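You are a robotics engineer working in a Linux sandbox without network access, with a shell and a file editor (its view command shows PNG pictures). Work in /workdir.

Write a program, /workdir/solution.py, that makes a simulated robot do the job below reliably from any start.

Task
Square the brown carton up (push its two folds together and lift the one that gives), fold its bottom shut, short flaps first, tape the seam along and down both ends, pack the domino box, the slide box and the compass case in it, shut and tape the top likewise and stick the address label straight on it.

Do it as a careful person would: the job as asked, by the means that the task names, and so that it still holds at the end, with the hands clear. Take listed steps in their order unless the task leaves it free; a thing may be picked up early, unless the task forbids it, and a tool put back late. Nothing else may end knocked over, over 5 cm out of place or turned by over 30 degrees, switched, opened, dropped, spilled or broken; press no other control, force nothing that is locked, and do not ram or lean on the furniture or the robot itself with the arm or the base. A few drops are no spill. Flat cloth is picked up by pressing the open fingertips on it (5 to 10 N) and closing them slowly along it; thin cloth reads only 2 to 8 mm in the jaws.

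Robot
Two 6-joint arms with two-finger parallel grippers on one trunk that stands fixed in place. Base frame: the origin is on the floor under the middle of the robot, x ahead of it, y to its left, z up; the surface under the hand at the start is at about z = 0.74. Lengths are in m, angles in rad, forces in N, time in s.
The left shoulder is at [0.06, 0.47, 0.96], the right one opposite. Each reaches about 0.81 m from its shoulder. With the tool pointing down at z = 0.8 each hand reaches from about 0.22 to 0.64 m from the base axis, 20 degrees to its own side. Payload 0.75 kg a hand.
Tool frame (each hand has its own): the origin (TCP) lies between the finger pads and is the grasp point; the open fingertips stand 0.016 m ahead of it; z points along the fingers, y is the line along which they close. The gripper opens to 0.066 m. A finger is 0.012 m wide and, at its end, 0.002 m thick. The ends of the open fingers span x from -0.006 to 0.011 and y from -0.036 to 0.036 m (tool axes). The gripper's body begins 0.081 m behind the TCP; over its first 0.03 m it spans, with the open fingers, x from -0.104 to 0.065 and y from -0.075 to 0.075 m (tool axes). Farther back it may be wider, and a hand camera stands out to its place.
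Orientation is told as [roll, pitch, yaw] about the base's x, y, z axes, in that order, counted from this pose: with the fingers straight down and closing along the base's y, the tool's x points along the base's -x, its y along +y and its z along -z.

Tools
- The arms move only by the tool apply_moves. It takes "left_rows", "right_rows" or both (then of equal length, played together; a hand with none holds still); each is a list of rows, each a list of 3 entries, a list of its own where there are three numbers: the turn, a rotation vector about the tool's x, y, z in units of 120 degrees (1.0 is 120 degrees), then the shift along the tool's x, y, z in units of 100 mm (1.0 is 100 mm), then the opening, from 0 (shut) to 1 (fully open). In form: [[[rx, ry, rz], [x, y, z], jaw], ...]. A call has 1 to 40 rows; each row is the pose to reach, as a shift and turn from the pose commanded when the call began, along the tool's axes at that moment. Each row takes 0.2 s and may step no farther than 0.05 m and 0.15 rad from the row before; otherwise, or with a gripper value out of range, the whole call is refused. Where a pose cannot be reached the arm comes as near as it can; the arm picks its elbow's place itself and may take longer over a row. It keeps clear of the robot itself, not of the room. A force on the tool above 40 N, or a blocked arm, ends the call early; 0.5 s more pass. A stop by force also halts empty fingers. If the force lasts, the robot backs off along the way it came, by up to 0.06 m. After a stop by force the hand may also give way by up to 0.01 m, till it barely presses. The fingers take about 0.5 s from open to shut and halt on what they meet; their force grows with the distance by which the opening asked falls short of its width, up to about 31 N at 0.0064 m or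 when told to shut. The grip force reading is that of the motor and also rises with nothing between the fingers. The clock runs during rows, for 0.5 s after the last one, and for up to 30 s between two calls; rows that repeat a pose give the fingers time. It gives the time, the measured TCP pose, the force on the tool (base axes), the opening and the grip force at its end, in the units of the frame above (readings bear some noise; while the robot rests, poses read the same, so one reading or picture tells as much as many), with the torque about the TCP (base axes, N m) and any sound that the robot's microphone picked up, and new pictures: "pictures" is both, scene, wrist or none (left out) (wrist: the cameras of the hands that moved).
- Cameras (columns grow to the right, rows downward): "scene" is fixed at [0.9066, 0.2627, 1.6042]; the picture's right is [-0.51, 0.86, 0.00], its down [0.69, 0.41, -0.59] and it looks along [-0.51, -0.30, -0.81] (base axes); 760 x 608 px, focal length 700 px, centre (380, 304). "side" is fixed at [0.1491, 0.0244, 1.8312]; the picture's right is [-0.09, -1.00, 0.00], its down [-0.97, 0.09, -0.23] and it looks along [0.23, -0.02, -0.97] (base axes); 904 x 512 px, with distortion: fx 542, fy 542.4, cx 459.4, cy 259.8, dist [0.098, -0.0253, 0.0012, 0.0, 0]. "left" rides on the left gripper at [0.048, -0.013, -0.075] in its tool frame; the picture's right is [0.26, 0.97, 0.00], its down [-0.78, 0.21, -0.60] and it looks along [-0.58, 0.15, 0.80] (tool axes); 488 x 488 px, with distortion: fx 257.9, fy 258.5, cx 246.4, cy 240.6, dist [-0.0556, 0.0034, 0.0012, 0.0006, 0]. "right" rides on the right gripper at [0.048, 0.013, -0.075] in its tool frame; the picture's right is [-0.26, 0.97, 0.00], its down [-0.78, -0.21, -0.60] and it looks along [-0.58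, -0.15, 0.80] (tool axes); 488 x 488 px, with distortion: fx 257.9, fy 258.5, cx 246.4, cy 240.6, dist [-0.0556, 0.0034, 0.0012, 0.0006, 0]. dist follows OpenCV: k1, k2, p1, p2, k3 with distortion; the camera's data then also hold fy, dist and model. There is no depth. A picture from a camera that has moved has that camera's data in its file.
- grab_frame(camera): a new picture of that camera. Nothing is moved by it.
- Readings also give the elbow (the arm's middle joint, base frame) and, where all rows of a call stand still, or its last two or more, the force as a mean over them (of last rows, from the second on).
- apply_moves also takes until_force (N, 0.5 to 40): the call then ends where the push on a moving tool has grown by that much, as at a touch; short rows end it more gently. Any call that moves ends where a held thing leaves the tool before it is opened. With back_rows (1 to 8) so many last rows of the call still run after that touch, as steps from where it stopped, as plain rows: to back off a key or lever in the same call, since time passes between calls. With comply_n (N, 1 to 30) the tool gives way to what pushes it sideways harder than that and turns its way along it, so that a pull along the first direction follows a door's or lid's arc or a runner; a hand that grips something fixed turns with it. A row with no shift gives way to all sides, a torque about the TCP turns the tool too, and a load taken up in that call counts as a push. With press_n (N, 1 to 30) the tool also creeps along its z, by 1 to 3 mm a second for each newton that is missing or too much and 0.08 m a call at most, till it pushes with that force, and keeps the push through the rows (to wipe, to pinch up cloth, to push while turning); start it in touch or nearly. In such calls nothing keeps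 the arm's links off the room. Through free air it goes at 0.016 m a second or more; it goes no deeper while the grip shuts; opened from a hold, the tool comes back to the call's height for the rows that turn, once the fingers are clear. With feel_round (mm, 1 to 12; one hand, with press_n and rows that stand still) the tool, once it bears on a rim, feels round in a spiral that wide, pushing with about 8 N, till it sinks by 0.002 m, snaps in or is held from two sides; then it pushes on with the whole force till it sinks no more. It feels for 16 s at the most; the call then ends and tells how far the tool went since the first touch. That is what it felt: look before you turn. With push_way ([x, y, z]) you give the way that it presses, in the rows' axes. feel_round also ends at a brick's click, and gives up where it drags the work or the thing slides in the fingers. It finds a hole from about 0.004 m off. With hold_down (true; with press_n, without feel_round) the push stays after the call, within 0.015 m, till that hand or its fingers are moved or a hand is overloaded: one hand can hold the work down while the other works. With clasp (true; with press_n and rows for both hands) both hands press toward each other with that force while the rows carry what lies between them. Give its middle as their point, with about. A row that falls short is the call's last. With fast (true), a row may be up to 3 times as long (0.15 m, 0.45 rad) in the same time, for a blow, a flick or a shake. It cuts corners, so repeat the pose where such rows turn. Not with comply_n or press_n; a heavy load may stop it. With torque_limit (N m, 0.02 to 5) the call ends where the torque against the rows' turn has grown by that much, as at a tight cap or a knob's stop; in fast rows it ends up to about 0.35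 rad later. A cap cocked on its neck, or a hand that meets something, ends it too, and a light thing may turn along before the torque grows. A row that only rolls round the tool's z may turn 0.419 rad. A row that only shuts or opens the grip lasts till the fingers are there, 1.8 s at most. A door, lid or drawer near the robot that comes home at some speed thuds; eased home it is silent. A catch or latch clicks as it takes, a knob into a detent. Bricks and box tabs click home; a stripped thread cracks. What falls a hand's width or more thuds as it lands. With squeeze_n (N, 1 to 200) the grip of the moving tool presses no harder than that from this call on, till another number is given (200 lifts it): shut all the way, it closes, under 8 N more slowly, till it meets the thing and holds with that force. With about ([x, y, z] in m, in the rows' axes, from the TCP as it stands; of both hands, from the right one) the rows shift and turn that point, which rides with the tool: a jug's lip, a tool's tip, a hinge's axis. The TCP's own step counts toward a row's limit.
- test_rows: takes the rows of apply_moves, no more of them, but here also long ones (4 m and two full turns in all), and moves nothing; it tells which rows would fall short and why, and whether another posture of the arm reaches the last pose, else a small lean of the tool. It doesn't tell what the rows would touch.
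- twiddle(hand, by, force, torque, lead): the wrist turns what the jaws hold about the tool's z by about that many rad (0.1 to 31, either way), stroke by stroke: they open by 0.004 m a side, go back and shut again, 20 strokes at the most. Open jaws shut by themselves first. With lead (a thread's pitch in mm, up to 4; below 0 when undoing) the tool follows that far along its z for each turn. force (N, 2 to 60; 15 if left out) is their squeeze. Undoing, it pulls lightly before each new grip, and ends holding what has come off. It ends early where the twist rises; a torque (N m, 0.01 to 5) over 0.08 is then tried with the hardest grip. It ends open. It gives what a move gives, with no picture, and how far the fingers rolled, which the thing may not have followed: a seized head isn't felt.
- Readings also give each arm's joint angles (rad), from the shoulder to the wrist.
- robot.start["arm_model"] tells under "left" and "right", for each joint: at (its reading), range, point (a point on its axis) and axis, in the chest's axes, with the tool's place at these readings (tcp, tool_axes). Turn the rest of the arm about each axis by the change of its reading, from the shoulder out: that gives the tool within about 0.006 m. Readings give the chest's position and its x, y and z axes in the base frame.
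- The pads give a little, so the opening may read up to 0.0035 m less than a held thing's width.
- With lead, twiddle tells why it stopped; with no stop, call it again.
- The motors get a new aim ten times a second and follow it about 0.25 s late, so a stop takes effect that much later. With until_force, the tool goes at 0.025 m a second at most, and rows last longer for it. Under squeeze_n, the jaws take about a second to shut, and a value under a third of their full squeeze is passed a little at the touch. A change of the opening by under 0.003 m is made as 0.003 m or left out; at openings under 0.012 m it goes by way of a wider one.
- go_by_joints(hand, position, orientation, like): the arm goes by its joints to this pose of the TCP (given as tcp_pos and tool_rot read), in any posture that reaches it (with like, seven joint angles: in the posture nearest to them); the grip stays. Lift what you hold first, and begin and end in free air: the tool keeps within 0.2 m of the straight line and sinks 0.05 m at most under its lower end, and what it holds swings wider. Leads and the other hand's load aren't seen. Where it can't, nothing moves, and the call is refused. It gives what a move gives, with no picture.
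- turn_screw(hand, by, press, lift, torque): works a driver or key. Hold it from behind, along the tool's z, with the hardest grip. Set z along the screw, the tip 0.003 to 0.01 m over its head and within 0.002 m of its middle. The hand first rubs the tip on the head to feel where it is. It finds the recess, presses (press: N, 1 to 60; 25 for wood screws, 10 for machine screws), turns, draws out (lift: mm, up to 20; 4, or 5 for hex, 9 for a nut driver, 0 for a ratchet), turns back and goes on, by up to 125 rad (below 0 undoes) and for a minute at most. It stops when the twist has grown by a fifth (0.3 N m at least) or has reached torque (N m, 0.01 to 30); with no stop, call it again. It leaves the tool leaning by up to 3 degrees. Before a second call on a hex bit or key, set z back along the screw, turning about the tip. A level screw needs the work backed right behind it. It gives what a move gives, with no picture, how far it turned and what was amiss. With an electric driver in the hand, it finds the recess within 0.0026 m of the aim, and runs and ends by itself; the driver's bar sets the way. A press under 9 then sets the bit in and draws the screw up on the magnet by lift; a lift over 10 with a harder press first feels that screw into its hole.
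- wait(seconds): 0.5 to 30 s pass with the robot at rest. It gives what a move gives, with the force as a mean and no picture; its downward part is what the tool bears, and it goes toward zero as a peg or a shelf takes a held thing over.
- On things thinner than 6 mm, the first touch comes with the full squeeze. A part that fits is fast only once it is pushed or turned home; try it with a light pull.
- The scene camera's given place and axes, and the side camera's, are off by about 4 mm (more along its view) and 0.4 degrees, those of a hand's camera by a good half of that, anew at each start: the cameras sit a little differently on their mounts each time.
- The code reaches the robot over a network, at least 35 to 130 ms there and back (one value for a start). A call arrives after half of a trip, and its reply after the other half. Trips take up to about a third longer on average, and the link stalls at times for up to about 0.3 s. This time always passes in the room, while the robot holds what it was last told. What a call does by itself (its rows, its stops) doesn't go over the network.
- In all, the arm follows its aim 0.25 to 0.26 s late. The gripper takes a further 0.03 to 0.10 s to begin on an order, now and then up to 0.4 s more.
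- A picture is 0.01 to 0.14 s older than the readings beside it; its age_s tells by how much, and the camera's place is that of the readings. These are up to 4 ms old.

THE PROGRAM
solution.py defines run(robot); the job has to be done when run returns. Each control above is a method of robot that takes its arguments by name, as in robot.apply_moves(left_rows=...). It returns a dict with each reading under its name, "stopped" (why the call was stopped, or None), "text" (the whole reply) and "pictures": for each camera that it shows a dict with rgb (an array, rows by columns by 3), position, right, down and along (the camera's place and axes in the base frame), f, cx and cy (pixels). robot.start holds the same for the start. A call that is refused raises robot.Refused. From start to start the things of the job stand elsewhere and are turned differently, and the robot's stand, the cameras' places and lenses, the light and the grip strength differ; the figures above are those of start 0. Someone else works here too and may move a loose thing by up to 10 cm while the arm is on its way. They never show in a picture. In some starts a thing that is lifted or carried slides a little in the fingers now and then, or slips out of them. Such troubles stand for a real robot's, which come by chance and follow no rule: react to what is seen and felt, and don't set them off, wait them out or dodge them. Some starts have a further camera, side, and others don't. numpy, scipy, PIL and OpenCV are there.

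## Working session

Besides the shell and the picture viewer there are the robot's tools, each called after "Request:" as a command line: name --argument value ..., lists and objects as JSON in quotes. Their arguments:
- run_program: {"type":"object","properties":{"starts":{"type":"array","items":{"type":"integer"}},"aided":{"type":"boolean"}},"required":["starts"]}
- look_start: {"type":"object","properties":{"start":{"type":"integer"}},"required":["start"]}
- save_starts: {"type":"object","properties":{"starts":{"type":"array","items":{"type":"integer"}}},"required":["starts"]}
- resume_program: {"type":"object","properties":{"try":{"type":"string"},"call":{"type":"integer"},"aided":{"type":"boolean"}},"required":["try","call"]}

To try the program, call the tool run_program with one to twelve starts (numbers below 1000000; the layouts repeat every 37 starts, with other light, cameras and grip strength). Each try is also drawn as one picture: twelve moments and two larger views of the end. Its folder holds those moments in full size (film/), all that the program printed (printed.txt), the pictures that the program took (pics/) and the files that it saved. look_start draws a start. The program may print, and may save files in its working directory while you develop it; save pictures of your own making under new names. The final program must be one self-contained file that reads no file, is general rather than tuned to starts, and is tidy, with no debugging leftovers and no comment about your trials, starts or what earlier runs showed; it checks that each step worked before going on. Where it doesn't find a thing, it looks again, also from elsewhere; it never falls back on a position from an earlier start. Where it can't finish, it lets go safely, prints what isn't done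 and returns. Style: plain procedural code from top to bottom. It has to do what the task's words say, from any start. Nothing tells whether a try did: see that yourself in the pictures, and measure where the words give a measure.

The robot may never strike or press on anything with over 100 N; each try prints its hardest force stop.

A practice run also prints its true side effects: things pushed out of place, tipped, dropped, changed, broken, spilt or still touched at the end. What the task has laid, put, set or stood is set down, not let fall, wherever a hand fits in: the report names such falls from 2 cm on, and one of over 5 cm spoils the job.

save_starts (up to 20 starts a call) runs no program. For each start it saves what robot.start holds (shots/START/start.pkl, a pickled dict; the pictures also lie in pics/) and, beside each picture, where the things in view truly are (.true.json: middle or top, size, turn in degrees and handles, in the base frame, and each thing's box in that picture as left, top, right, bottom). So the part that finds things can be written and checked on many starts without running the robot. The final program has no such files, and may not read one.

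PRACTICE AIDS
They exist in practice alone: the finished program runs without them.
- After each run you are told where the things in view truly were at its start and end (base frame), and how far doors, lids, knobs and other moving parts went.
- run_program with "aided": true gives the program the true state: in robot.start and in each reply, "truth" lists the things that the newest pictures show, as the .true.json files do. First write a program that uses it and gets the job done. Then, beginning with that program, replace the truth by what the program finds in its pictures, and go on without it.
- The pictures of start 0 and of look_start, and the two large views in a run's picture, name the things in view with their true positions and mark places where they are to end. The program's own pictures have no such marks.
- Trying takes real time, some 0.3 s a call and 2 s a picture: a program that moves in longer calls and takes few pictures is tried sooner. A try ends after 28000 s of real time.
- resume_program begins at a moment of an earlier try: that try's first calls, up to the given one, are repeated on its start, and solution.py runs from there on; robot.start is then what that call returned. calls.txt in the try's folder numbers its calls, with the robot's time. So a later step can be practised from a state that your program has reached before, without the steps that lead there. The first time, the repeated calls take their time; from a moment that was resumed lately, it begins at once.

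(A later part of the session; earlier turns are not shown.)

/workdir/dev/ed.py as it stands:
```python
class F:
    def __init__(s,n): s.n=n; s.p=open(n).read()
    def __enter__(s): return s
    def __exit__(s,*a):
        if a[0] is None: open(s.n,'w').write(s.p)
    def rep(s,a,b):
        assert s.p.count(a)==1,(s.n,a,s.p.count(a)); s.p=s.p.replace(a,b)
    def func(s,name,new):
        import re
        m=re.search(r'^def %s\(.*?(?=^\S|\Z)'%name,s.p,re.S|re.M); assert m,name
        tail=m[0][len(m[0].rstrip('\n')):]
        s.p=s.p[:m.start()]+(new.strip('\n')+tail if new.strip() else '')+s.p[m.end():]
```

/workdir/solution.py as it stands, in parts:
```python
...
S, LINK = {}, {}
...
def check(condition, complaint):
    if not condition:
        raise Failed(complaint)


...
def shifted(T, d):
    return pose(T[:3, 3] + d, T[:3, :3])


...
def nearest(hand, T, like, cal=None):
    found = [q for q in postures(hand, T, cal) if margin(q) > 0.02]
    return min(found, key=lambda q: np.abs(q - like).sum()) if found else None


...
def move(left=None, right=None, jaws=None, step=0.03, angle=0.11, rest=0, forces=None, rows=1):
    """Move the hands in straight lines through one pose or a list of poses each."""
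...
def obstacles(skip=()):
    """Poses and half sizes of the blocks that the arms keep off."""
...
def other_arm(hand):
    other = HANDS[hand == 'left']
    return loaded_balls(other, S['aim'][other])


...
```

View /workdir/runs/094_start291611/film.png

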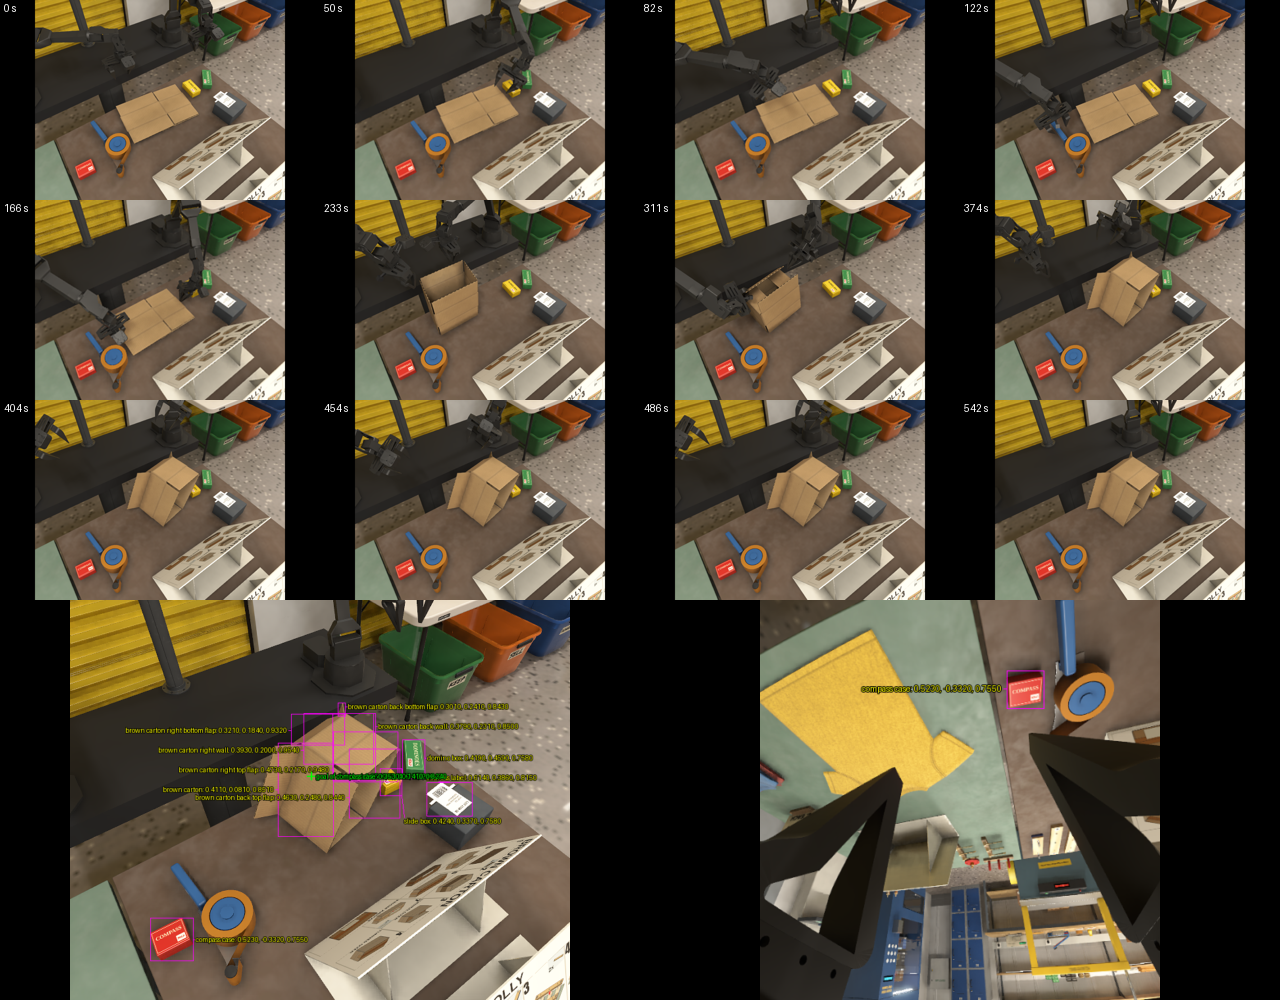

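```bash
cd /workdir; cat dev/p8_tape.py
```

```text
# ------------------------------------------------ turning the carton about

CORNER = np.array([LENGTH / 2 + CARD, BREADTH / 2 + CARD])


def round_edge(point, out, up, lean, roll, back=0.0):
    """Open jaws astride an edge of the carton; the fingers lean from along the edge (0) to square on it (90 degrees)."""
    a = np.radians(lean)
    return tip(point + (back - 0.033 + 0.006 * abs(np.cos(a))) * out, frame(-out * np.sin(a) - up * np.cos(a), roll * np.cross(up, out)))


def turn_carton(place, yaw):
    """Take the carton by two opposite edges and slide it to a place, with its seam at this yaw."""
    goal = planar(*place, yaw - ALONG, deck()[2, 3])

    def way():
        return [between(deck(), goal, t) for t in np.linspace(0, 1, int(gap(deck(), goal)[1] / 0.2) + 3)]

    def prepare():
        paths = []
        for hand in HANDS:
            point, out, options = np.r_[-SIGN[hand] * CORNER[::-1], -0.022], -SIGN[hand] * unit(X + Y), []
            for lean, roll in [(lean, roll) for lean in (20, 30, 40, 55) for roll in (1, -1)]:
                H, off_ = round_edge(point, out, Z, lean, roll), shifted(round_edge(point, out, Z, lean, roll, 0.025), 0.02 * Z)
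                if any(clearance(hand, q, S['things']['carton'], 1, first=14) > 0.006 for q in postures(hand, deck() @ H)):
                    options.append([deck() @ off_] + [T @ H for T in way()] + [goal @ off_])
            paths.append(enter(hand, options, obstacles(['carton']), 1))
        return paths

    for _ in range(3):
        distance, angle = gap(deck(), goal)
        if distance < 0.012 and angle < 0.06:
            return
        paths, start = meet_carton(prepare), deck()
        holds_ = [inv(start) @ path[1] for path in paths]
        move(*(path[1] for path in paths), step=0.008)
        for T in way():
            force = 6 * T[:3, :3] @ unit(np.r_[CORNER[::-1], 0])
            move(*(T @ H for H in holds_), forces={'left': -force, 'right': force}, step=0.012, angle=0.06, rows=4)
        push(left=np.zeros(3), right=np.zeros(3))
        move(*(goal @ inv(start) @ path[0] for path in paths), step=0.012)
        note_carton(goal @ inv(start) @ S['carton'])
        find_carton((1,) + (6,) * 8)
    raise Failed('the carton does not turn')


def turn_over():
    """Clasp the carton by two opposite edges and roll it about its diagonal onto its bottom."""
    slant = np.arctan2(CORNER[1], CORNER[0])
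    goal = planar(*SITE, slant, TABLE + 0.078 + CARD)

    def way():
        start = deck() @ pose([0, 0, -0.078], turn(-slant * Z))
        middle = planar(*(start[:2, 3] + SITE) / 2, 0, 0.98)
        rise, sink = ([(T, 0), (shifted(T, 0.03 * Z), 0), (between(shifted(T, (0.98 - T[2, 3]) * Z), middle, 0.4), 0.6)] for T in (start, goal))
        return [(T, 0, k) for T, k in rise] + [(middle, a, 1) for a in range(0, 181, 15)] + [(T, 180, k) for T, k in sink[::-1]]

    def clasp(hand, roll, T, rolled, share, back=0.0):
        out = rot(Y, rolled) @ turn((slant - np.pi / 4) * Z) @ (-SIGN[hand] * Y)
        lean = 50 + 40 * share
        return T @ round_edge(-SIGN[hand] * np.linalg.norm(CORNER) * Y, out, rot(Y, rolled) @ Z, lean if rolled < 90 else 180 - lean, roll, back)

    def prepare():
        return [enter(hand, [[clasp(hand, roll, *way()[0], 0.04)] + [clasp(hand, roll, *stage) for stage in way()]
                             + [clasp(hand, roll, *way()[-1], 0.04)] for roll in (1, -1)], obstacles(['carton']), 1) for hand in HANDS]

    if S['carton'][2, 2] < 0:
        return
    glance()
    clear_zone(site_zone())
    paths, stages = meet_carton(prepare), way()
    S['guesses'] = [(goal @ pose(R=rot(Y, 180)) @ inv(stages[0][0]) @ S['carton'], S['shape'])]
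    move(*(path[1] for path in paths), step=0.008)
    for first, last in ((0, 0), (1, 1), (2, 2), (3, 3), (4, 15), (16, 16), (17, 17), (18, 18)):
        force = 6 * stages[last][0][:3, 1]
        move(*(path[first + 1:last + 2] for path in paths), forces={'left': -force, 'right': force}, step=0.012, angle=0.08,
             rows=4 if first == last else 2)
    peek()  # DEV
    push(left=np.zeros(3), right=np.zeros(3))
    move(*(path[-1] for path in paths), step=0.012)
    note_carton(*S['guesses'][0])
    find_carton((1,) + (6,) * 8)


# ------------------------------------------------------------------ taping

ROLLER, RADIUS = np.array([0.141, -0.05, 0]), 0.0125
END = LENGTH / 2 + CARD + RADIUS - 0.001
# How the hand holds the gun: the TCP in the gun's frame, then the gun's swing, twist and roll between the fingers.
GUN_HUNG = np.array([-0.063, -0.017, -0.012, np.radians(47), 0, 0])
GUN_PLATE = np.array([[x, y, z] for x, y in ((-0.024, 0.012), (0.075, 0.012), (0.147, -0.045), (0.141, -0.058), (-0.024, -0.04))
                      for z in (-0.028, -0.025)])
GUN_BALLS = np.array([[x, -0.017, 0, 0.018] for x in np.arange(-0.14, -0.03, 0.025)]
                     + [[*corner, 0.024] for corner in drum(0.036, 0.0085, 0.032, -0.008, 0.008).reshape(9, -1, 3)[:, :2].reshape(-1, 3)]
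                     + [[x, y, z, 0.017] for x, y in ((0.10, -0.03), (0.125, -0.025), (0.137, -0.046)) for z in (-0.014, 0.014)]
                     + [[x, -0.038, -0.027, 0.012] for x in np.arange(-0.02, 0.1, 0.025)])


def gun_grip(grasp):
    return pose(grasp[:3], turn(-grasp[4] * Z) @ turn(-grasp[3] * Y) @ turn(grasp[5] * X) @ GUN_GRASP[:3, :3])


def load_gun(grasp):
    G = inv(gun_grip(grasp))
    S['grasp'], S['point']['right'] = grasp, apply(G, ROLLER)
    S['load']['right'] = np.c_[apply(G, GUN_BALLS[:, :3]), GUN_BALLS[:, 3]]
    S['weight']['right'] = (apply(G, [0.02, 0, 0]), 3.4)


def see_gun(twist):
    """Note how the gun lies between the fingers, given about how far it is twisted. Gives its twist in degrees."""
    check(width('right') > 0.012, 'the tape gun has slipped out of the hand')
    T, views = tool('right'), look(*fixed_cameras(), 'right')
    *fixed, own = [v['T'] for v in views]
    expected = np.r_[S['grasp'][:4], np.radians(twist), 0]

    def fit(change, doubt, windows):
        x, _, counts = refine(views, lambda x: (shifted(T, x[6:]) @ inv(gun_grip(x[:6])))[None],
                              silhouette(KINDS['tape gun'][1] + [(GUN_PLATE, None)]), np.r_[expected + change, 0, 0, 0],
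                              doubt + [0.003] * 3, windows + [12, 8, 5, 3, 3], lambda x: fixed + [shifted(own, x[6:])])
        report_gun(views, x[:6], _, counts)  # DEV
        return counts[:, 0].sum() / (counts[:, 1].sum() + 20), x[:6]

    best = fit(0, [0.005, 0.0015, 0.003, 0.025, 0.05, 0.015], [16])
    for change in (0, [0.015, 0, 0, 0, 0, 0], [-0.015, 0, 0, 0, 0, 0], [0.012, 0, 0.02, 0, 0, 0], [0, 0, 0, -0.15, 0, 0]):
        if best[0] < 0.4:
            share, grasp = fit(change, [0.006, 0.002, 0.006, 0.06, 0.06, 0.02], [24])
            best = (share, grasp) if share > best[0] + 0.05 else best
    load_gun(best[1] if best[0] > 0.25 else expected)
    return np.degrees(S['grasp'][4])


def rolling(s, z, lean, twist):
    """Tool pose with the gun's roller at s along the seam and z over the deck; the gun leans the way that it goes.

    Twisted backward, the gun tips over a finger's edge and so loses some of its swing. On the near end it strays toward
    the hand, and is set on a little to the other side."""
    a, x = np.radians(lean), 0.01 * (s > 0 > z)
    R = np.column_stack([[0, -np.sin(a), -np.cos(a)], [0, -np.cos(a), np.sin(a)], -X])
    swing_ = S['grasp'][3] + 0.9 * np.radians(min(twist + 1, 0))
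    return deck() @ pose([x, s, z] - R @ ROLLER, R) @ gun_grip(np.r_[S['grasp'][:3], swing_, np.radians(twist), S['grasp'][5]])


def plan_seam():
    stages = [(-0.15, 0.03, 12, 0), (-0.14, -0.042, 0, 0), (-END, 0, 0, 6), (-0.105, 0, 0, 8), (-0.105, 0.02, 20, 3), (0, 0.005, 20, 3),
              (0.135, 0, 20, 3), (0.132, 0, 64, 0), (0.11, -0.05, 62, -7), (0.15, -0.05, 34, -6)]
    return rate('right', [rolling(*stage) for stage in stages], obstacles(['carton']), None)


def take_gun():
    """Take the gun by its handle and let it swing down against the hand; ease the grip where it sticks on its way."""
    _, *arc = approach('right', 'tape gun', plan_gun, 0.8)
    move(right=arc[0], step=0.015)
    settle(right=arc[0])
    grip(right=0, rest=5)
    check(holds('right', 0.022), 'the tape gun is not between the fingers')
    move(right=arc[1:], step=0.012)
    note_held('right', 'tape gun', None)
    load_gun(GUN_HUNG)
    move(right=shifted(arc[-1], 0.04 * Z))
    see_gun(0)
    for force in (20, 14):
        if S['grasp'][3] < np.radians(42):
            squeeze('right', force, 2)
            squeeze('right', FULL, 2)
            load_gun(GUN_HUNG)
            see_gun(0)
    log('  seam', plan_seam()[0])  # DEV
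    check(np.all(np.abs(S['grasp'] - GUN_HUNG)[:4] < [0.015, 0.01, 0.01, 0.12]), 'the tape gun does not hang as it should')


def put_gun():
    """Set the gun down in its place, roller first, and let it swing flat."""
    gun = S['berth']
    _, q, (above, *arc) = plan_gun(shifted(gun, gun[:3, :3] @ np.maximum((S['grasp'] - GUN_HUNG)[:3] * [1, 0, 1], [-1, 0, 0])))
    check(q is not None, 'the tape gun can not be put back')
    travel('right', nearest('right', shifted(arc[-1], 0.03 * Z), q[-1]), None, 0.015)
    move(right=arc[:1:-1], step=0.012)
    unload('right')
    note_thing('tape gun', gun)
    move(right=arc[1::-1], step=0.008)
    settle(right=arc[0])
    grip(right=0.8)
    move(right=above, step=0.02)
    find_thing('tape gun', look(*fixed_cameras(), 'right'), [(gun[:2, 3], 0.1)])


def roll_to(s, z, lean, twist, along=0.0, down=0.0, **options):
    """Move the roller to a place on its track, pressing along the seam and down with these forces."""
    move(right=rolling(s, z, lean, twist), forces={'right': along * deck()[:3, 1] - down * Z}, **{'step': 0.005, 'angle': 0.05, **options})
    gun_truth('%4.0f %4.0f %2.0f %4.1f F%.1f' % (1000 * s, 1000 * z, lean, twist, along + down))  # DEV


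def hold_flaps():
    """Press both long flaps shut with the left hand's fingers, one on each side of the seam."""
    def prepare():
        paths = [[deck() @ tip([0, 0.01, z], rot(Z, -swing_) @ frame(rot(X, -lean) @ -Z, -X)) for z in (0.075, 0.03, 0.003)]
                 for lean, swing_ in ((46, 0), (52, 15))]
        return [enter('left', paths, obstacles(['carton']), 1, 0.008)]

    (path,) = meet_carton(prepare)
    move(left=path[1:], step=0.008)
    push(left=-20 * Z)
    set_flaps(upper_flaps()[:2], [90, 90])
    see_carton((1,) + (1,) * 8)


def hold_beside():
    """Shift the left hand from the seam to the far flap, out of the gun's way."""
    move(left=shifted(aimed('left'), 0.025 * Z + 0.03 * deck()[:3, 1]), forces={'left': np.zeros(3)}, rows=4)
    path = enter('left', [[deck() @ tip([0.058, 0.03, z], frame(rot(Y, 52) @ -Z, Y)) for z in (0.028, 0.003)]], obstacles(['carton']), 0, 0.008)
    move(left=path[1], step=0.008)
    push(left=-20 * Z)


def tape_far_end():
    """Press the roller on the far end till the tape takes, and roll it up. Gives the force that this took.

    Pressing on an end twists the gun in the fingers by about a degree for each newton."""
    roll_to(-0.138, -0.04, 0, 0, step=0.012)
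    settle(0.002, right=rolling(-0.138, -0.04, 0, 0))
    listen()
    for k, force in enumerate((4, 5, 6, 7)):
        roll_to(-END, 0.0015 * k - 0.04, 0, force, force, rows=3)
        if 'rip' in listen():
            break
    roll_to(-END, -0.027, 0, force + 1, force + 1)
    roll_to(-END, -0.001, 0, force + 1, force + 1)
    check('rip' in listen(), 'the tape does not take on the far end')
    return force


def tape_along():
    """Take the roller over the far edge, find the tape's end there, and roll along the seam."""
    roll_to(-END - 0.002, 0, 0, 3, rows=5)
    roll_to(-END - 0.002, 0.012, 6, 2.5)
    roll_to(-0.12, 0.02, 14, 2.5)
    roll_to(-0.105, 0.02, 20, 2.5)
    sounds = listen()
    for s in (-0.104, -0.115, -0.125):
        roll_to(s, RADIUS, 20, 2.5, down=8, rows=5)
        sounds += listen()
        roll_to(-0.056, RADIUS, 20, 2.5, down=8)
        heard_ = listen()
        sounds += heard_
        if 'rip' in heard_:
            break
    hold_beside()
    roll_to(0.06, RADIUS, 20, 3, down=8, step=0.006)
    sounds += listen()
    roll_to(0.105, RADIUS, 20, 3, down=8, step=0.006)
    roll_to(0.134, RADIUS, 20, 3, down=7, step=0.004)
    last = listen()
    check('rip' in last and 'snap' not in sounds + last, 'the tape does not run along the seam')


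def tape_near_end(force):
    """Meet the near end below its edge, press till the tape is heard to go on, roll down and tip the blade on."""
    roll_to(0.133, 0.004, 20, 0, rows=4)
    roll_to(0.133, 0.004, 64, -1, step=0.007)
    twist = see_gun(-1)
    mark('near')  # DEV
    roll_to(0.133, -0.013, 64, twist)
    settle(0.002, 2, right=rolling(0.133, -0.013, 64, twist))
    roll_to(END, -0.013, 63, twist, -3, rows=4)
    roll_to(END, -0.013, 62, -2, -force, rows=4)
    for k in range(4):
        for z in (0.005 * k - 0.014, -0.028):
            roll_to(END, z, 62, 0.5 - force, -force - k / 2, rows=3)
        sounds = listen()
        if 'rip' in sounds:
            break
    check('rip' in sounds and 'snap' not in sounds, 'the tape does not go on down the near end')
    for z in (-0.038, -0.048, -0.04):
        roll_to(END, z, 60, 0.5 - force, -force - k / 2 - 0.5)
    for lean in (46, 38, 33, 29, 25, 21):
        roll_to(END + 0.0002 * (60 - lean), -0.04, lean, 1 - force, 3 - force, angle=0.04)
        if 'snap' in listen():
            break
    log('  CUT', lean, k, force)  # DEV
    roll_to(0.15, -0.04, 36, -4)
    roll_to(0.14, 0.05, 45, -4, step=0.008)


def lay_tape():
    """Lay one strip up the far end, along the seam and down the near end."""
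    hold_flaps()
    q = plan_seam()[1]
    check(q is not None, 'the tape gun does not reach the seam')
    travel('right', q[0], None, 0.012)
    see_gun(0)
    mark('wall')  # DEV
    force = tape_far_end()
    tape_along()
    tape_near_end(min(force + 2, 7))
    move(left=shifted(aimed('left'), 0.05 * Z + 0.03 * deck()[:3, 0]), right=rolling(0.05, 0.09, 45, -4), forces={'left': np.zeros(3)}, rows=4)
    see_gun(-3)


def turn_for_taping():
    glance()
    clear_zone(site_zone())
    turn_carton(SITE, TURNED)


def tape_seam():
    seam = 'bottom seam' if S['carton'][2, 2] > 0 else 'top seam'
    if seam not in S['done']:
        turn_for_taping()
        take_gun()
        lay_tape()
        S['done'].append(seam)
        put_gun()
    find_carton((1,) + (3,) * 8)
    keep('tape', pack_views(look(*fixed_cameras(), *HANDS)))  # DEV
    if np.any(S['shape'][upper_flaps()[:2] - 3] < np.radians(80)):
        S['done'].remove(seam)
        raise Failed('the tape does not hold the flaps down')
```

```bash
cd /workdir; ls -ld --time-style=full-iso runs/094*/film.png | awk '{print $7,$9}' | sort; python3 - <<'E'
import ast
s=open('solution.py').read()
for n in ast.parse(s).body:
    if isinstance(n,ast.FunctionDef) and n.name in('nearest','plan_gun','let_go','persist','run','travel','gun_arc'):
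        print(ast.get_source_segment(s,n),'\n')
E
grep -n "nearest(" solution.py
```

```text
00:00:00.000000000 runs/094_start110351/film.png
00:00:00.000000000 runs/094_start186255/film.png
00:00:00.000000000 runs/094_start278430/film.png
00:00:00.000000000 runs/094_start291611/film.png
00:00:00.000000000 runs/094_start308024/film.png
00:00:00.000000000 runs/094_start314523/film.png
00:00:00.000000000 runs/094_start572496/film.png
00:00:00.000000000 runs/094_start746536/film.png
00:00:00.000000000 runs/094_start920034/film.png
00:00:00.000000000 runs/094_start983723/film.png
def nearest(hand, T, like, cal=None):
    found = [q for q in postures(hand, T, cal) if margin(q) > 0.02]
    return min(found, key=lambda q: np.abs(q - like).sum()) if found else None 

def travel(hand, goal, jaw=None, room=0.02, skip=()):
    """Bring an arm to a posture on a way that is clear of everything known."""
    start, blocks, other = S['aim'][hand], obstacles(skip), other_arm(hand)
    jaw = None if hand in S['load'] else jaw
    wide = max(S['jaw'][hand], jaw or 0)
    nodes = [start, goal]
    ends = [clearance(hand, q, blocks, wide, other) for q in nodes]
    for q in (start, goal):
        T = fk(hand, q)
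        for way in (Z, -T[:3, 2], unit(Z - X), unit(Z - SIGN[hand] * Y)):
            nodes += [nearest(hand, shifted(T, d * way), q) for d in (0.04, 0.09, 0.16)]
    rng = np.random.default_rng(0)
    for t in rng.random(40):
        nodes.append(np.r_[rng.uniform([-0.2, -0.7, 0.7], [1.1, 0.3, 1.9]), (start + t * (goal - start))[3:]])
    nodes = np.array(nodes[:2] + [q for q in nodes[2:] if q is not None and clearance(hand, q, blocks, wide, other) > room])

    def free(a, b):
        count = int(np.max(np.abs(b - a) * [40, 40, 35, 15, 18, 10])) + 2
        for t in np.linspace(0, 1, count + 1)[1:-1]:
            q = a + t * (b - a)
            need = min(room, *(end - 0.002 + max(0.05, -3 * end) * np.abs(q - node).max() for end, node in zip(ends, nodes)))
            if clearance(hand, q, blocks, wide, other) < need:
                return False
        return True

    cost, checked = cdist(*[nodes * [2, 2, 2, 1, 1, 0.5]] * 2) + 0.1, set()
    while True:
        lengths, before = dijkstra(cost, indices=0, return_predecessors=True)
        if np.isinf(lengths[1]):
            raise Failed('no clear way for the %s arm' % hand)
        way = [1]
        while way[0] != 0:
            way.insert(0, before[way[0]])
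        for leg in zip(way, way[1:]):
            if leg not in checked and not free(*nodes[list(leg)]):
                cost[leg] = 0
                break
            checked.add(leg)
        else:
            break
    swing({hand: list(nodes[way[1:]])}, None if jaw is None else {hand: jaw}, 0.4 if hand in S['weight'] else 1)
    if np.abs(joints(hand) - goal).max() > 0.3:
        resync(hand, goal) 

def plan_gun(gun, count=6):
    blocks = obstacles(['tape gun', 'table'])
    options = [choose('right', [path[:count]], blocks, 0.8) for path in gun_grasps(gun)]
    return max(options, key=lambda option: min(option[0], 0.1)) 

def let_go():
    """Ease off, take the hands away from what they touch and put back what they carry."""
    for hand in HANDS:
        resync(hand)
        if width(hand) < 0.012 and S['held'].get(hand) != 'label':
            unload(hand)
    for hand in free_hands():
        release(hand, min(1, width(hand) / 0.066 + 0.3))
    for hand in [*S['load'], *free_hands()]:
        back_off(hand)
    for hand in free_hands():
        park(hand)
    for hand, name in list(S['held'].items()):
        if name == 'tape gun':
            put_gun()
        elif name in BOXES:
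            put_box(hand, S['rest'][name]) 

def persist(step):
    """Do a step; after a mishap let go, look at how things are and go on from there."""
    S['guesses'] = []
    for attempt in range(6):
        try:
            if attempt:
                let_go()
            if attempt and 'home' in S:
                take_stock()
            return step()
        except (Failed, ValueError, cv2.error) as trouble:
            print('Trouble:', trouble)
    raise Failed('too many mishaps') 

def run(robot):
    begin(robot)
    for k, (_, step) in enumerate(STEPS):
        try:
            persist(step)
        except Failed:
            print('Not done:', ', '.join(name for name, _ in STEPS[k:]))
            give_up()
            return
    print('Not done well: ' + ', '.join(S['flaws']) if S['flaws'] else 'The carton is packed, taped and labelled.') 

164:def nearest(hand, T, like, cal=None):
245:        new = nearest(hand, T, q)
916:            nodes += [nearest(hand, shifted(T, d * way), q) for d in (0.04, 0.09, 0.16)]
2086:    travel('right', nearest('right', shifted(arc[-1], 0.03 * Z), q[-1]), None, 0.015)
```

```bash
cd /workdir/dev; cp ../solution.py old/solution_run094.py; PYTHONPATH=. python3 - <<'E'
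from ed import F
import glob
with F('p8_tape.py') as f:
    f.rep('''def take_gun():
''','''def gun_lifted(T, like, height):
    """The pose above T, drawn in toward the robot where the arm would be at full stretch."""
    poses = [shifted(T, height * Z - back * X) for back in (0, 0.02, 0.04, 0.06)]
    return next((P for P in poses if nearest('right', P, like) is not None), T)


def take_gun():
''')
    f.rep("move(right=shifted(arc[-1], 0.04 * Z))","move(right=gun_lifted(arc[-1], S['aim']['right'], 0.04))")
    f.rep("nearest('right', shifted(arc[-1], 0.03 * Z), q[-1])","nearest('right', gun_lifted(arc[-1], q[-1], 0.03), q[-1])")
old='''    start, blocks, other = S['aim'][hand], obstacles(skip), other_arm(hand)
    jaw = None if hand in S['load'] else jaw
'''
for p in glob.glob('p*_*.py'):
    if old in open(p).read():
        with F(p) as f:
            f.rep(old,"    check(goal is not None, 'an arm does not reach')\n"+old)
E
python3 final.py; cd ..; diff dev/old/solution_run094.py solution.py; python3 -m py_compile solution.py; grep -n -A14 "^def give_up" solution.py; sed -n 238,250p solution.py
```

```text
undefined set()
unused set()
2494 lines; longest 145
907a908
>     check(goal is not None, 'an arm does not reach')
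2059a2061,2066
> def gun_lifted(T, like, height):
>     """The pose above T, drawn in toward the robot where the arm would be at full stretch."""
>     poses = [shifted(T, height * Z - back * X) for back in (0, 0.02, 0.04, 0.06)]
>     return next((P for P in poses if nearest('right', P, like) is not None), T)
> 
> 
2070c2077
<     move(right=shifted(arc[-1], 0.04 * Z))
---
>     move(right=gun_lifted(arc[-1], S['aim']['right'], 0.04))
2086c2093
<     travel('right', nearest('right', shifted(arc[-1], 0.03 * Z), q[-1]), None, 0.015)
---
>     travel('right', nearest('right', gun_lifted(arc[-1], q[-1], 0.03), q[-1]), None, 0.015)
2463:def give_up():
2464-    """Put back what the hands carry; failing that, set it down where it is."""
2465-    for hand in HANDS:
2466-        try:
2467-            let_go()
2468-        except Failed as trouble:
2469-            print('Trouble:', trouble)
2470-        if hand in S['held']:
2471-            down = read_pose(hand, LINK['last'])[2, :3] * -0.1
2472-            call('apply_moves', **{hand + '_rows': [[[0, 0, 0], (k * down).tolist(), 0] for k in range(1, 41)]}, until_force=8)
2473-            call('apply_moves', **{hand + '_rows': [[[0, 0, 0], (k * down).tolist(), 1] for k in (0, 0, 0, 0, -2, -4, -6, -8)]})
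2474-            unload(hand)
2475-
2476-
2477-STEPS = [('finding the carton', learn_arms), ('finding the other things', find_things), ('making room', make_room),
    S['cmd'][hand], S['aim'][hand], S['way'][hand], S['force'][hand] = T, q, np.zeros(6), np.zeros(3)


def follow(hand, poses, start=None):
    """Joint path through the poses, or None if the arm can't follow them."""
    q, path = S['aim'][hand] if start is None else start, []
    for T in poses:
        new = nearest(hand, T, q)
        if new is None or np.abs(new - q).max() > 0.9:
            return None
        q = new
        path.append(q)
    return path
```

Request:
run_program --starts '[920034]'

```text
start 920034: the program ran to its end; ended at 862 s after 546 calls; force stops 4, the hardest at 40 N; side effects: none; picture: runs/095_start920034/film.png
truly, at the start (base frame, m): brown carton middle [0.459, 0.139, 0.742], turned -101.0 degrees; domino box middle [0.458, 0.501, 0.758], turned -163.0 degrees; brown carton inside top [0.418, 0.147, 0.818], turned -101.0 degrees; slide box middle [0.477, 0.364, 0.758], turned -99.0 degrees; compass case middle [0.356, -0.386, 0.755], turned 118.0 degrees; address label middle [0.609, 0.408, 0.815], turned -93.0 degrees; brown carton back bottom flap middle [0.345, 0.009, 0.751], turned to 0.0 degrees (shut 90.0, open 0.0); brown carton back wall middle [0.43, -0.008, 0.751], turned to 178.0 degrees (shut 90.0, open 0.0); brown carton front bottom flap middle [0.375, 0.156, 0.742], turned to 0.0 degrees (shut 90.0, open 0.0); brown carton left bottom flap middle [0.386, 0.19, 0.748], turned to 0.0 degrees (shut 90.0, open 0.0); brown carton back top flap middle [0.514, -0.025, 0.751], turned to 0.0 degrees (shut 90.0, open 0.0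); brown carton left wall middle [0.466, 0.173, 0.748], turned to 2.0 degrees (shut 90.0, open 0.0); brown carton front top flap middle [0.544, 0.122, 0.742], turned to 0.0 degrees (shut 90.0, open 0.0); brown carton left top flap middle [0.547, 0.157, 0.748], turned to 0.0 degrees (shut 90.0, open 0.0); label feeder middle [0.645, 0.406, 0.777], turned -93.0 degrees; blue tape gun middle [0.599, -0.232, 0.769], turned 3.0 degrees
truly, at the end (base frame, m): brown carton middle [0.335, -0.088, 0.864], turned -22.0 degrees; domino box middle [0.458, 0.501, 0.758], turned -163.0 degrees; brown carton inside top [0.364, -0.017, 0.906], turned -22.0 degrees; slide box middle [0.477, 0.364, 0.758], turned -99.0 degrees; compass case middle [0.356, -0.386, 0.755], turned 118.0 degrees; address label middle [0.609, 0.408, 0.815], turned -93.0 degrees; brown carton front bottom flap middle [0.346, -0.06, 0.936], turned to 51.1 degrees (shut 90.0, open 0.0)
truly, parts that move: brown carton back bottom flap turns from 90 (shut) to 0 (open) degrees: 0 at the start, -0.1 to 90.3 on the way, 51.3 at the end; brown carton back wall turns from 90 (shut) to 0 (open) degrees: 178 at the start, 45 to 178 on the way, 91.8 at the end; brown carton front bottom flap turns from 90 (shut) to 0 (open) degrees: 0 at the start, -3.6 to 90.3 on the way, 51.1 at the end; brown carton left bottom flap turns from 90 (shut) to 0 (open) degrees: 0 at the start, 0 to 112.3 on the way, 88.4 at the end; brown carton back top flap turns from 90 (shut) to 0 (open) degrees: 0 at the start, -1.6 to 1.5 on the way, -0.7 at the end; brown carton left wall turns from 90 (shut) to 0 (open) degrees: 2 at the start, 2 to 135 on the way, 88.2 at the end; brown carton front top flap turns from 90 (shut) to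 0 (open) degrees: 0 at the start, -1.9 to 1.8 on the way, 1.1 at the end; brown carton left top flap turns from 90 (shut) to 0 (open) degrees: 0 at the start, 0 to 0 on the way, 0 at the end
Trouble: stopped in row 2 (right hand): the arm was blocked; the commanded pose is now the measured one
Trouble: stopped in row 2 (right hand): the arm was blocked; the commanded pose is now the measured one
Trouble: stopped in row 2 (right hand): the force on the tool passed its limit at 40 N (the readings are from after the stop); the commanded pose is now the measured one
Trouble: stopped in row 2 (right hand): the force on the tool passed its limit at 40 N (the readings are from after the stop); the commanded pose is now the measured one
Trouble: stopped in row 2 (right hand): the force on the tool passed its limit at 40 N (the readings are from after the stop); the commanded pose is now the measured one
Trouble: stopped in row 2 (right hand): the force on the tool passed its limit at 40 N (the readings are from after the stop); the commanded pose is now the measured one
Not done: taping its bottom, turning it over, packing, folding its top, turning it again, taping its top, labelling, putting the tape gun back
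```

```bash
cd /workdir; cp solution.py dev/old/solution_run095.py; sed -n 270,312p runs/095_start920034/calls.txt | cut -c1-160; python3 - <<'E'
import ast
s=open('solution.py').read()
for n in ast.parse(s).body:
    if isinstance(n,ast.FunctionDef) and n.name in('gun_grasps','choose'):
        print(ast.get_source_segment(s,n),'\n')
E
```

```text
270 420.9 s apply_moves
271 425.2 s apply_moves
272 426.9 s apply_moves
273 427.0 s grab_frame
274 427.1 s grab_frame
275 427.3 s grab_frame
276 427.4 s grab_frame
277 430.9 s grab_frame
278 431.0 s grab_frame
279 436.4 s apply_moves
280 436.5 s grab_frame
281 436.6 s grab_frame
282 436.7 s grab_frame
283 439.4 s apply_moves
284 441.4 s apply_moves
285 443.0 s apply_moves
286 445.0 s apply_moves
287 446.4 s apply_moves
288 446.5 s grab_frame
289 446.6 s grab_frame
290 446.8 s grab_frame
291 451.4 s apply_moves
292 456.2 s apply_moves
293 456.3 s grab_frame
294 456.4 s grab_frame
295 456.5 s grab_frame
296 456.7 s grab_frame
297 458.5 s apply_moves
298 459.9 s apply_moves
299 461.3 s apply_moves
300 462.8 s apply_moves
301 464.4 s apply_moves
302 465.8 s apply_moves
303 467.2 s apply_moves
304 468.6 s apply_moves
305 470.1 s apply_moves
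306 471.4 s apply_moves
307 473.3 s apply_moves
308 475.2 s apply_moves
309 475.3 s grab_frame
310 475.4 s grab_frame
311 475.5 s grab_frame
312 475.6 s grab_frame
def choose(hand, paths, blocks, jaw, other=None, first=0):
    """The best of some paths: its mark, its joint path and the path itself."""
    options = [(*rate(hand, path, blocks, jaw, other, first), path) for path in paths]
    return max(options, key=lambda option: option[0], default=(-np.inf, None, None)) 

def gun_grasps(gun):
    """Ways to the gun's handle, and on along the arc on which it swings down against the hand."""
    paths = []
    for yaw in (0, -5, 5, -10, 10):
        T = gun @ pose(GUN_GRASP[:3, 3], rot(Z, yaw) @ GUN_GRASP[:3, :3])
        arc = [shifted(T, 0.2 * np.sin(a) * Z + 0.2 * (1 - np.cos(a)) * T[:3, 0]) for a in np.radians([0, 15, 30, 45, 58])]
        paths.append([shifted(T, 0.08 * Z)] + arc)
    return paths 
```

View /workdir/runs/095_start920034/film.png

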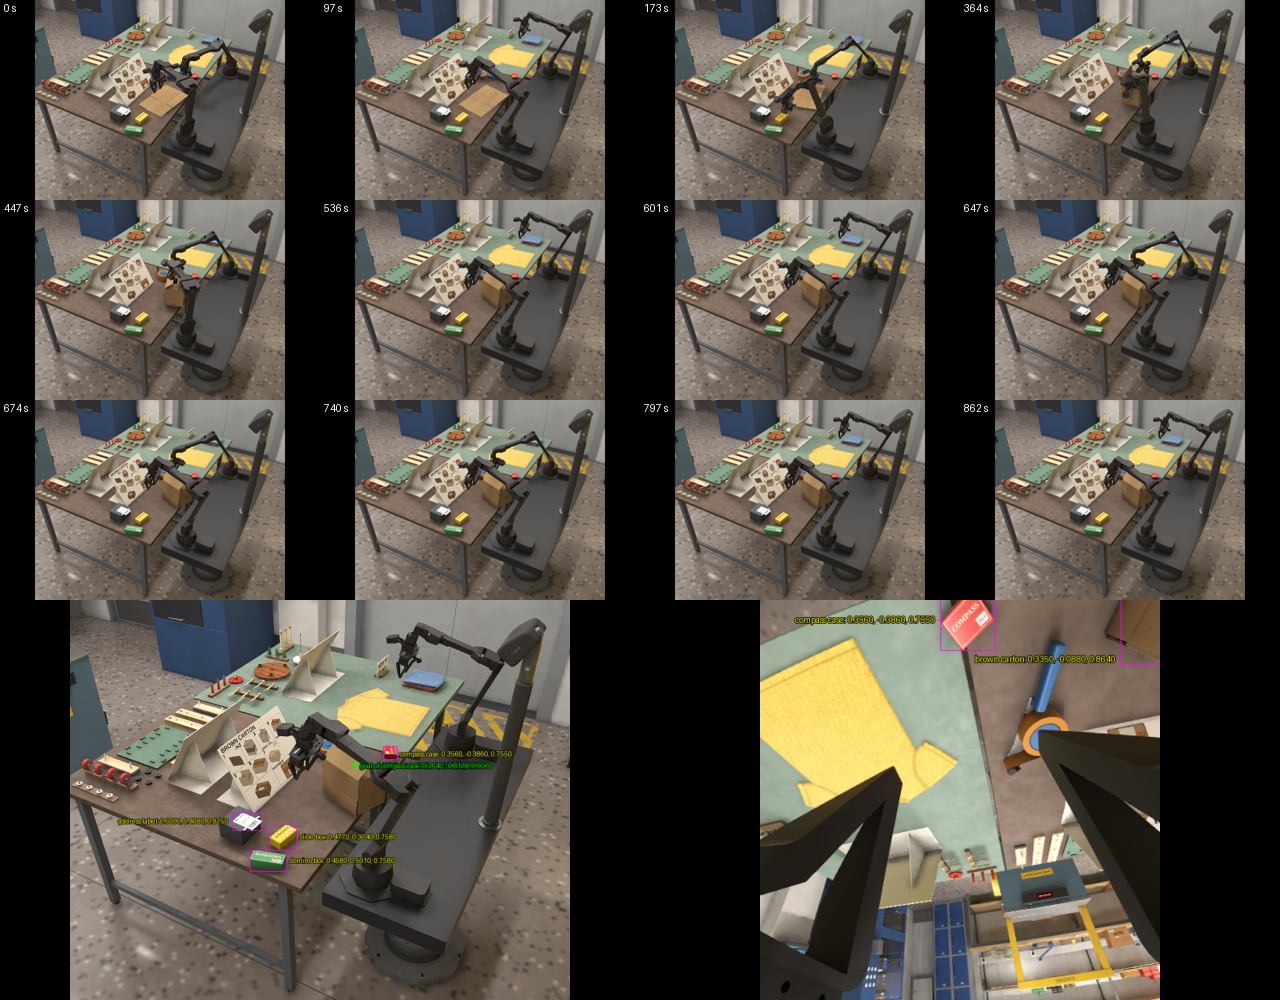

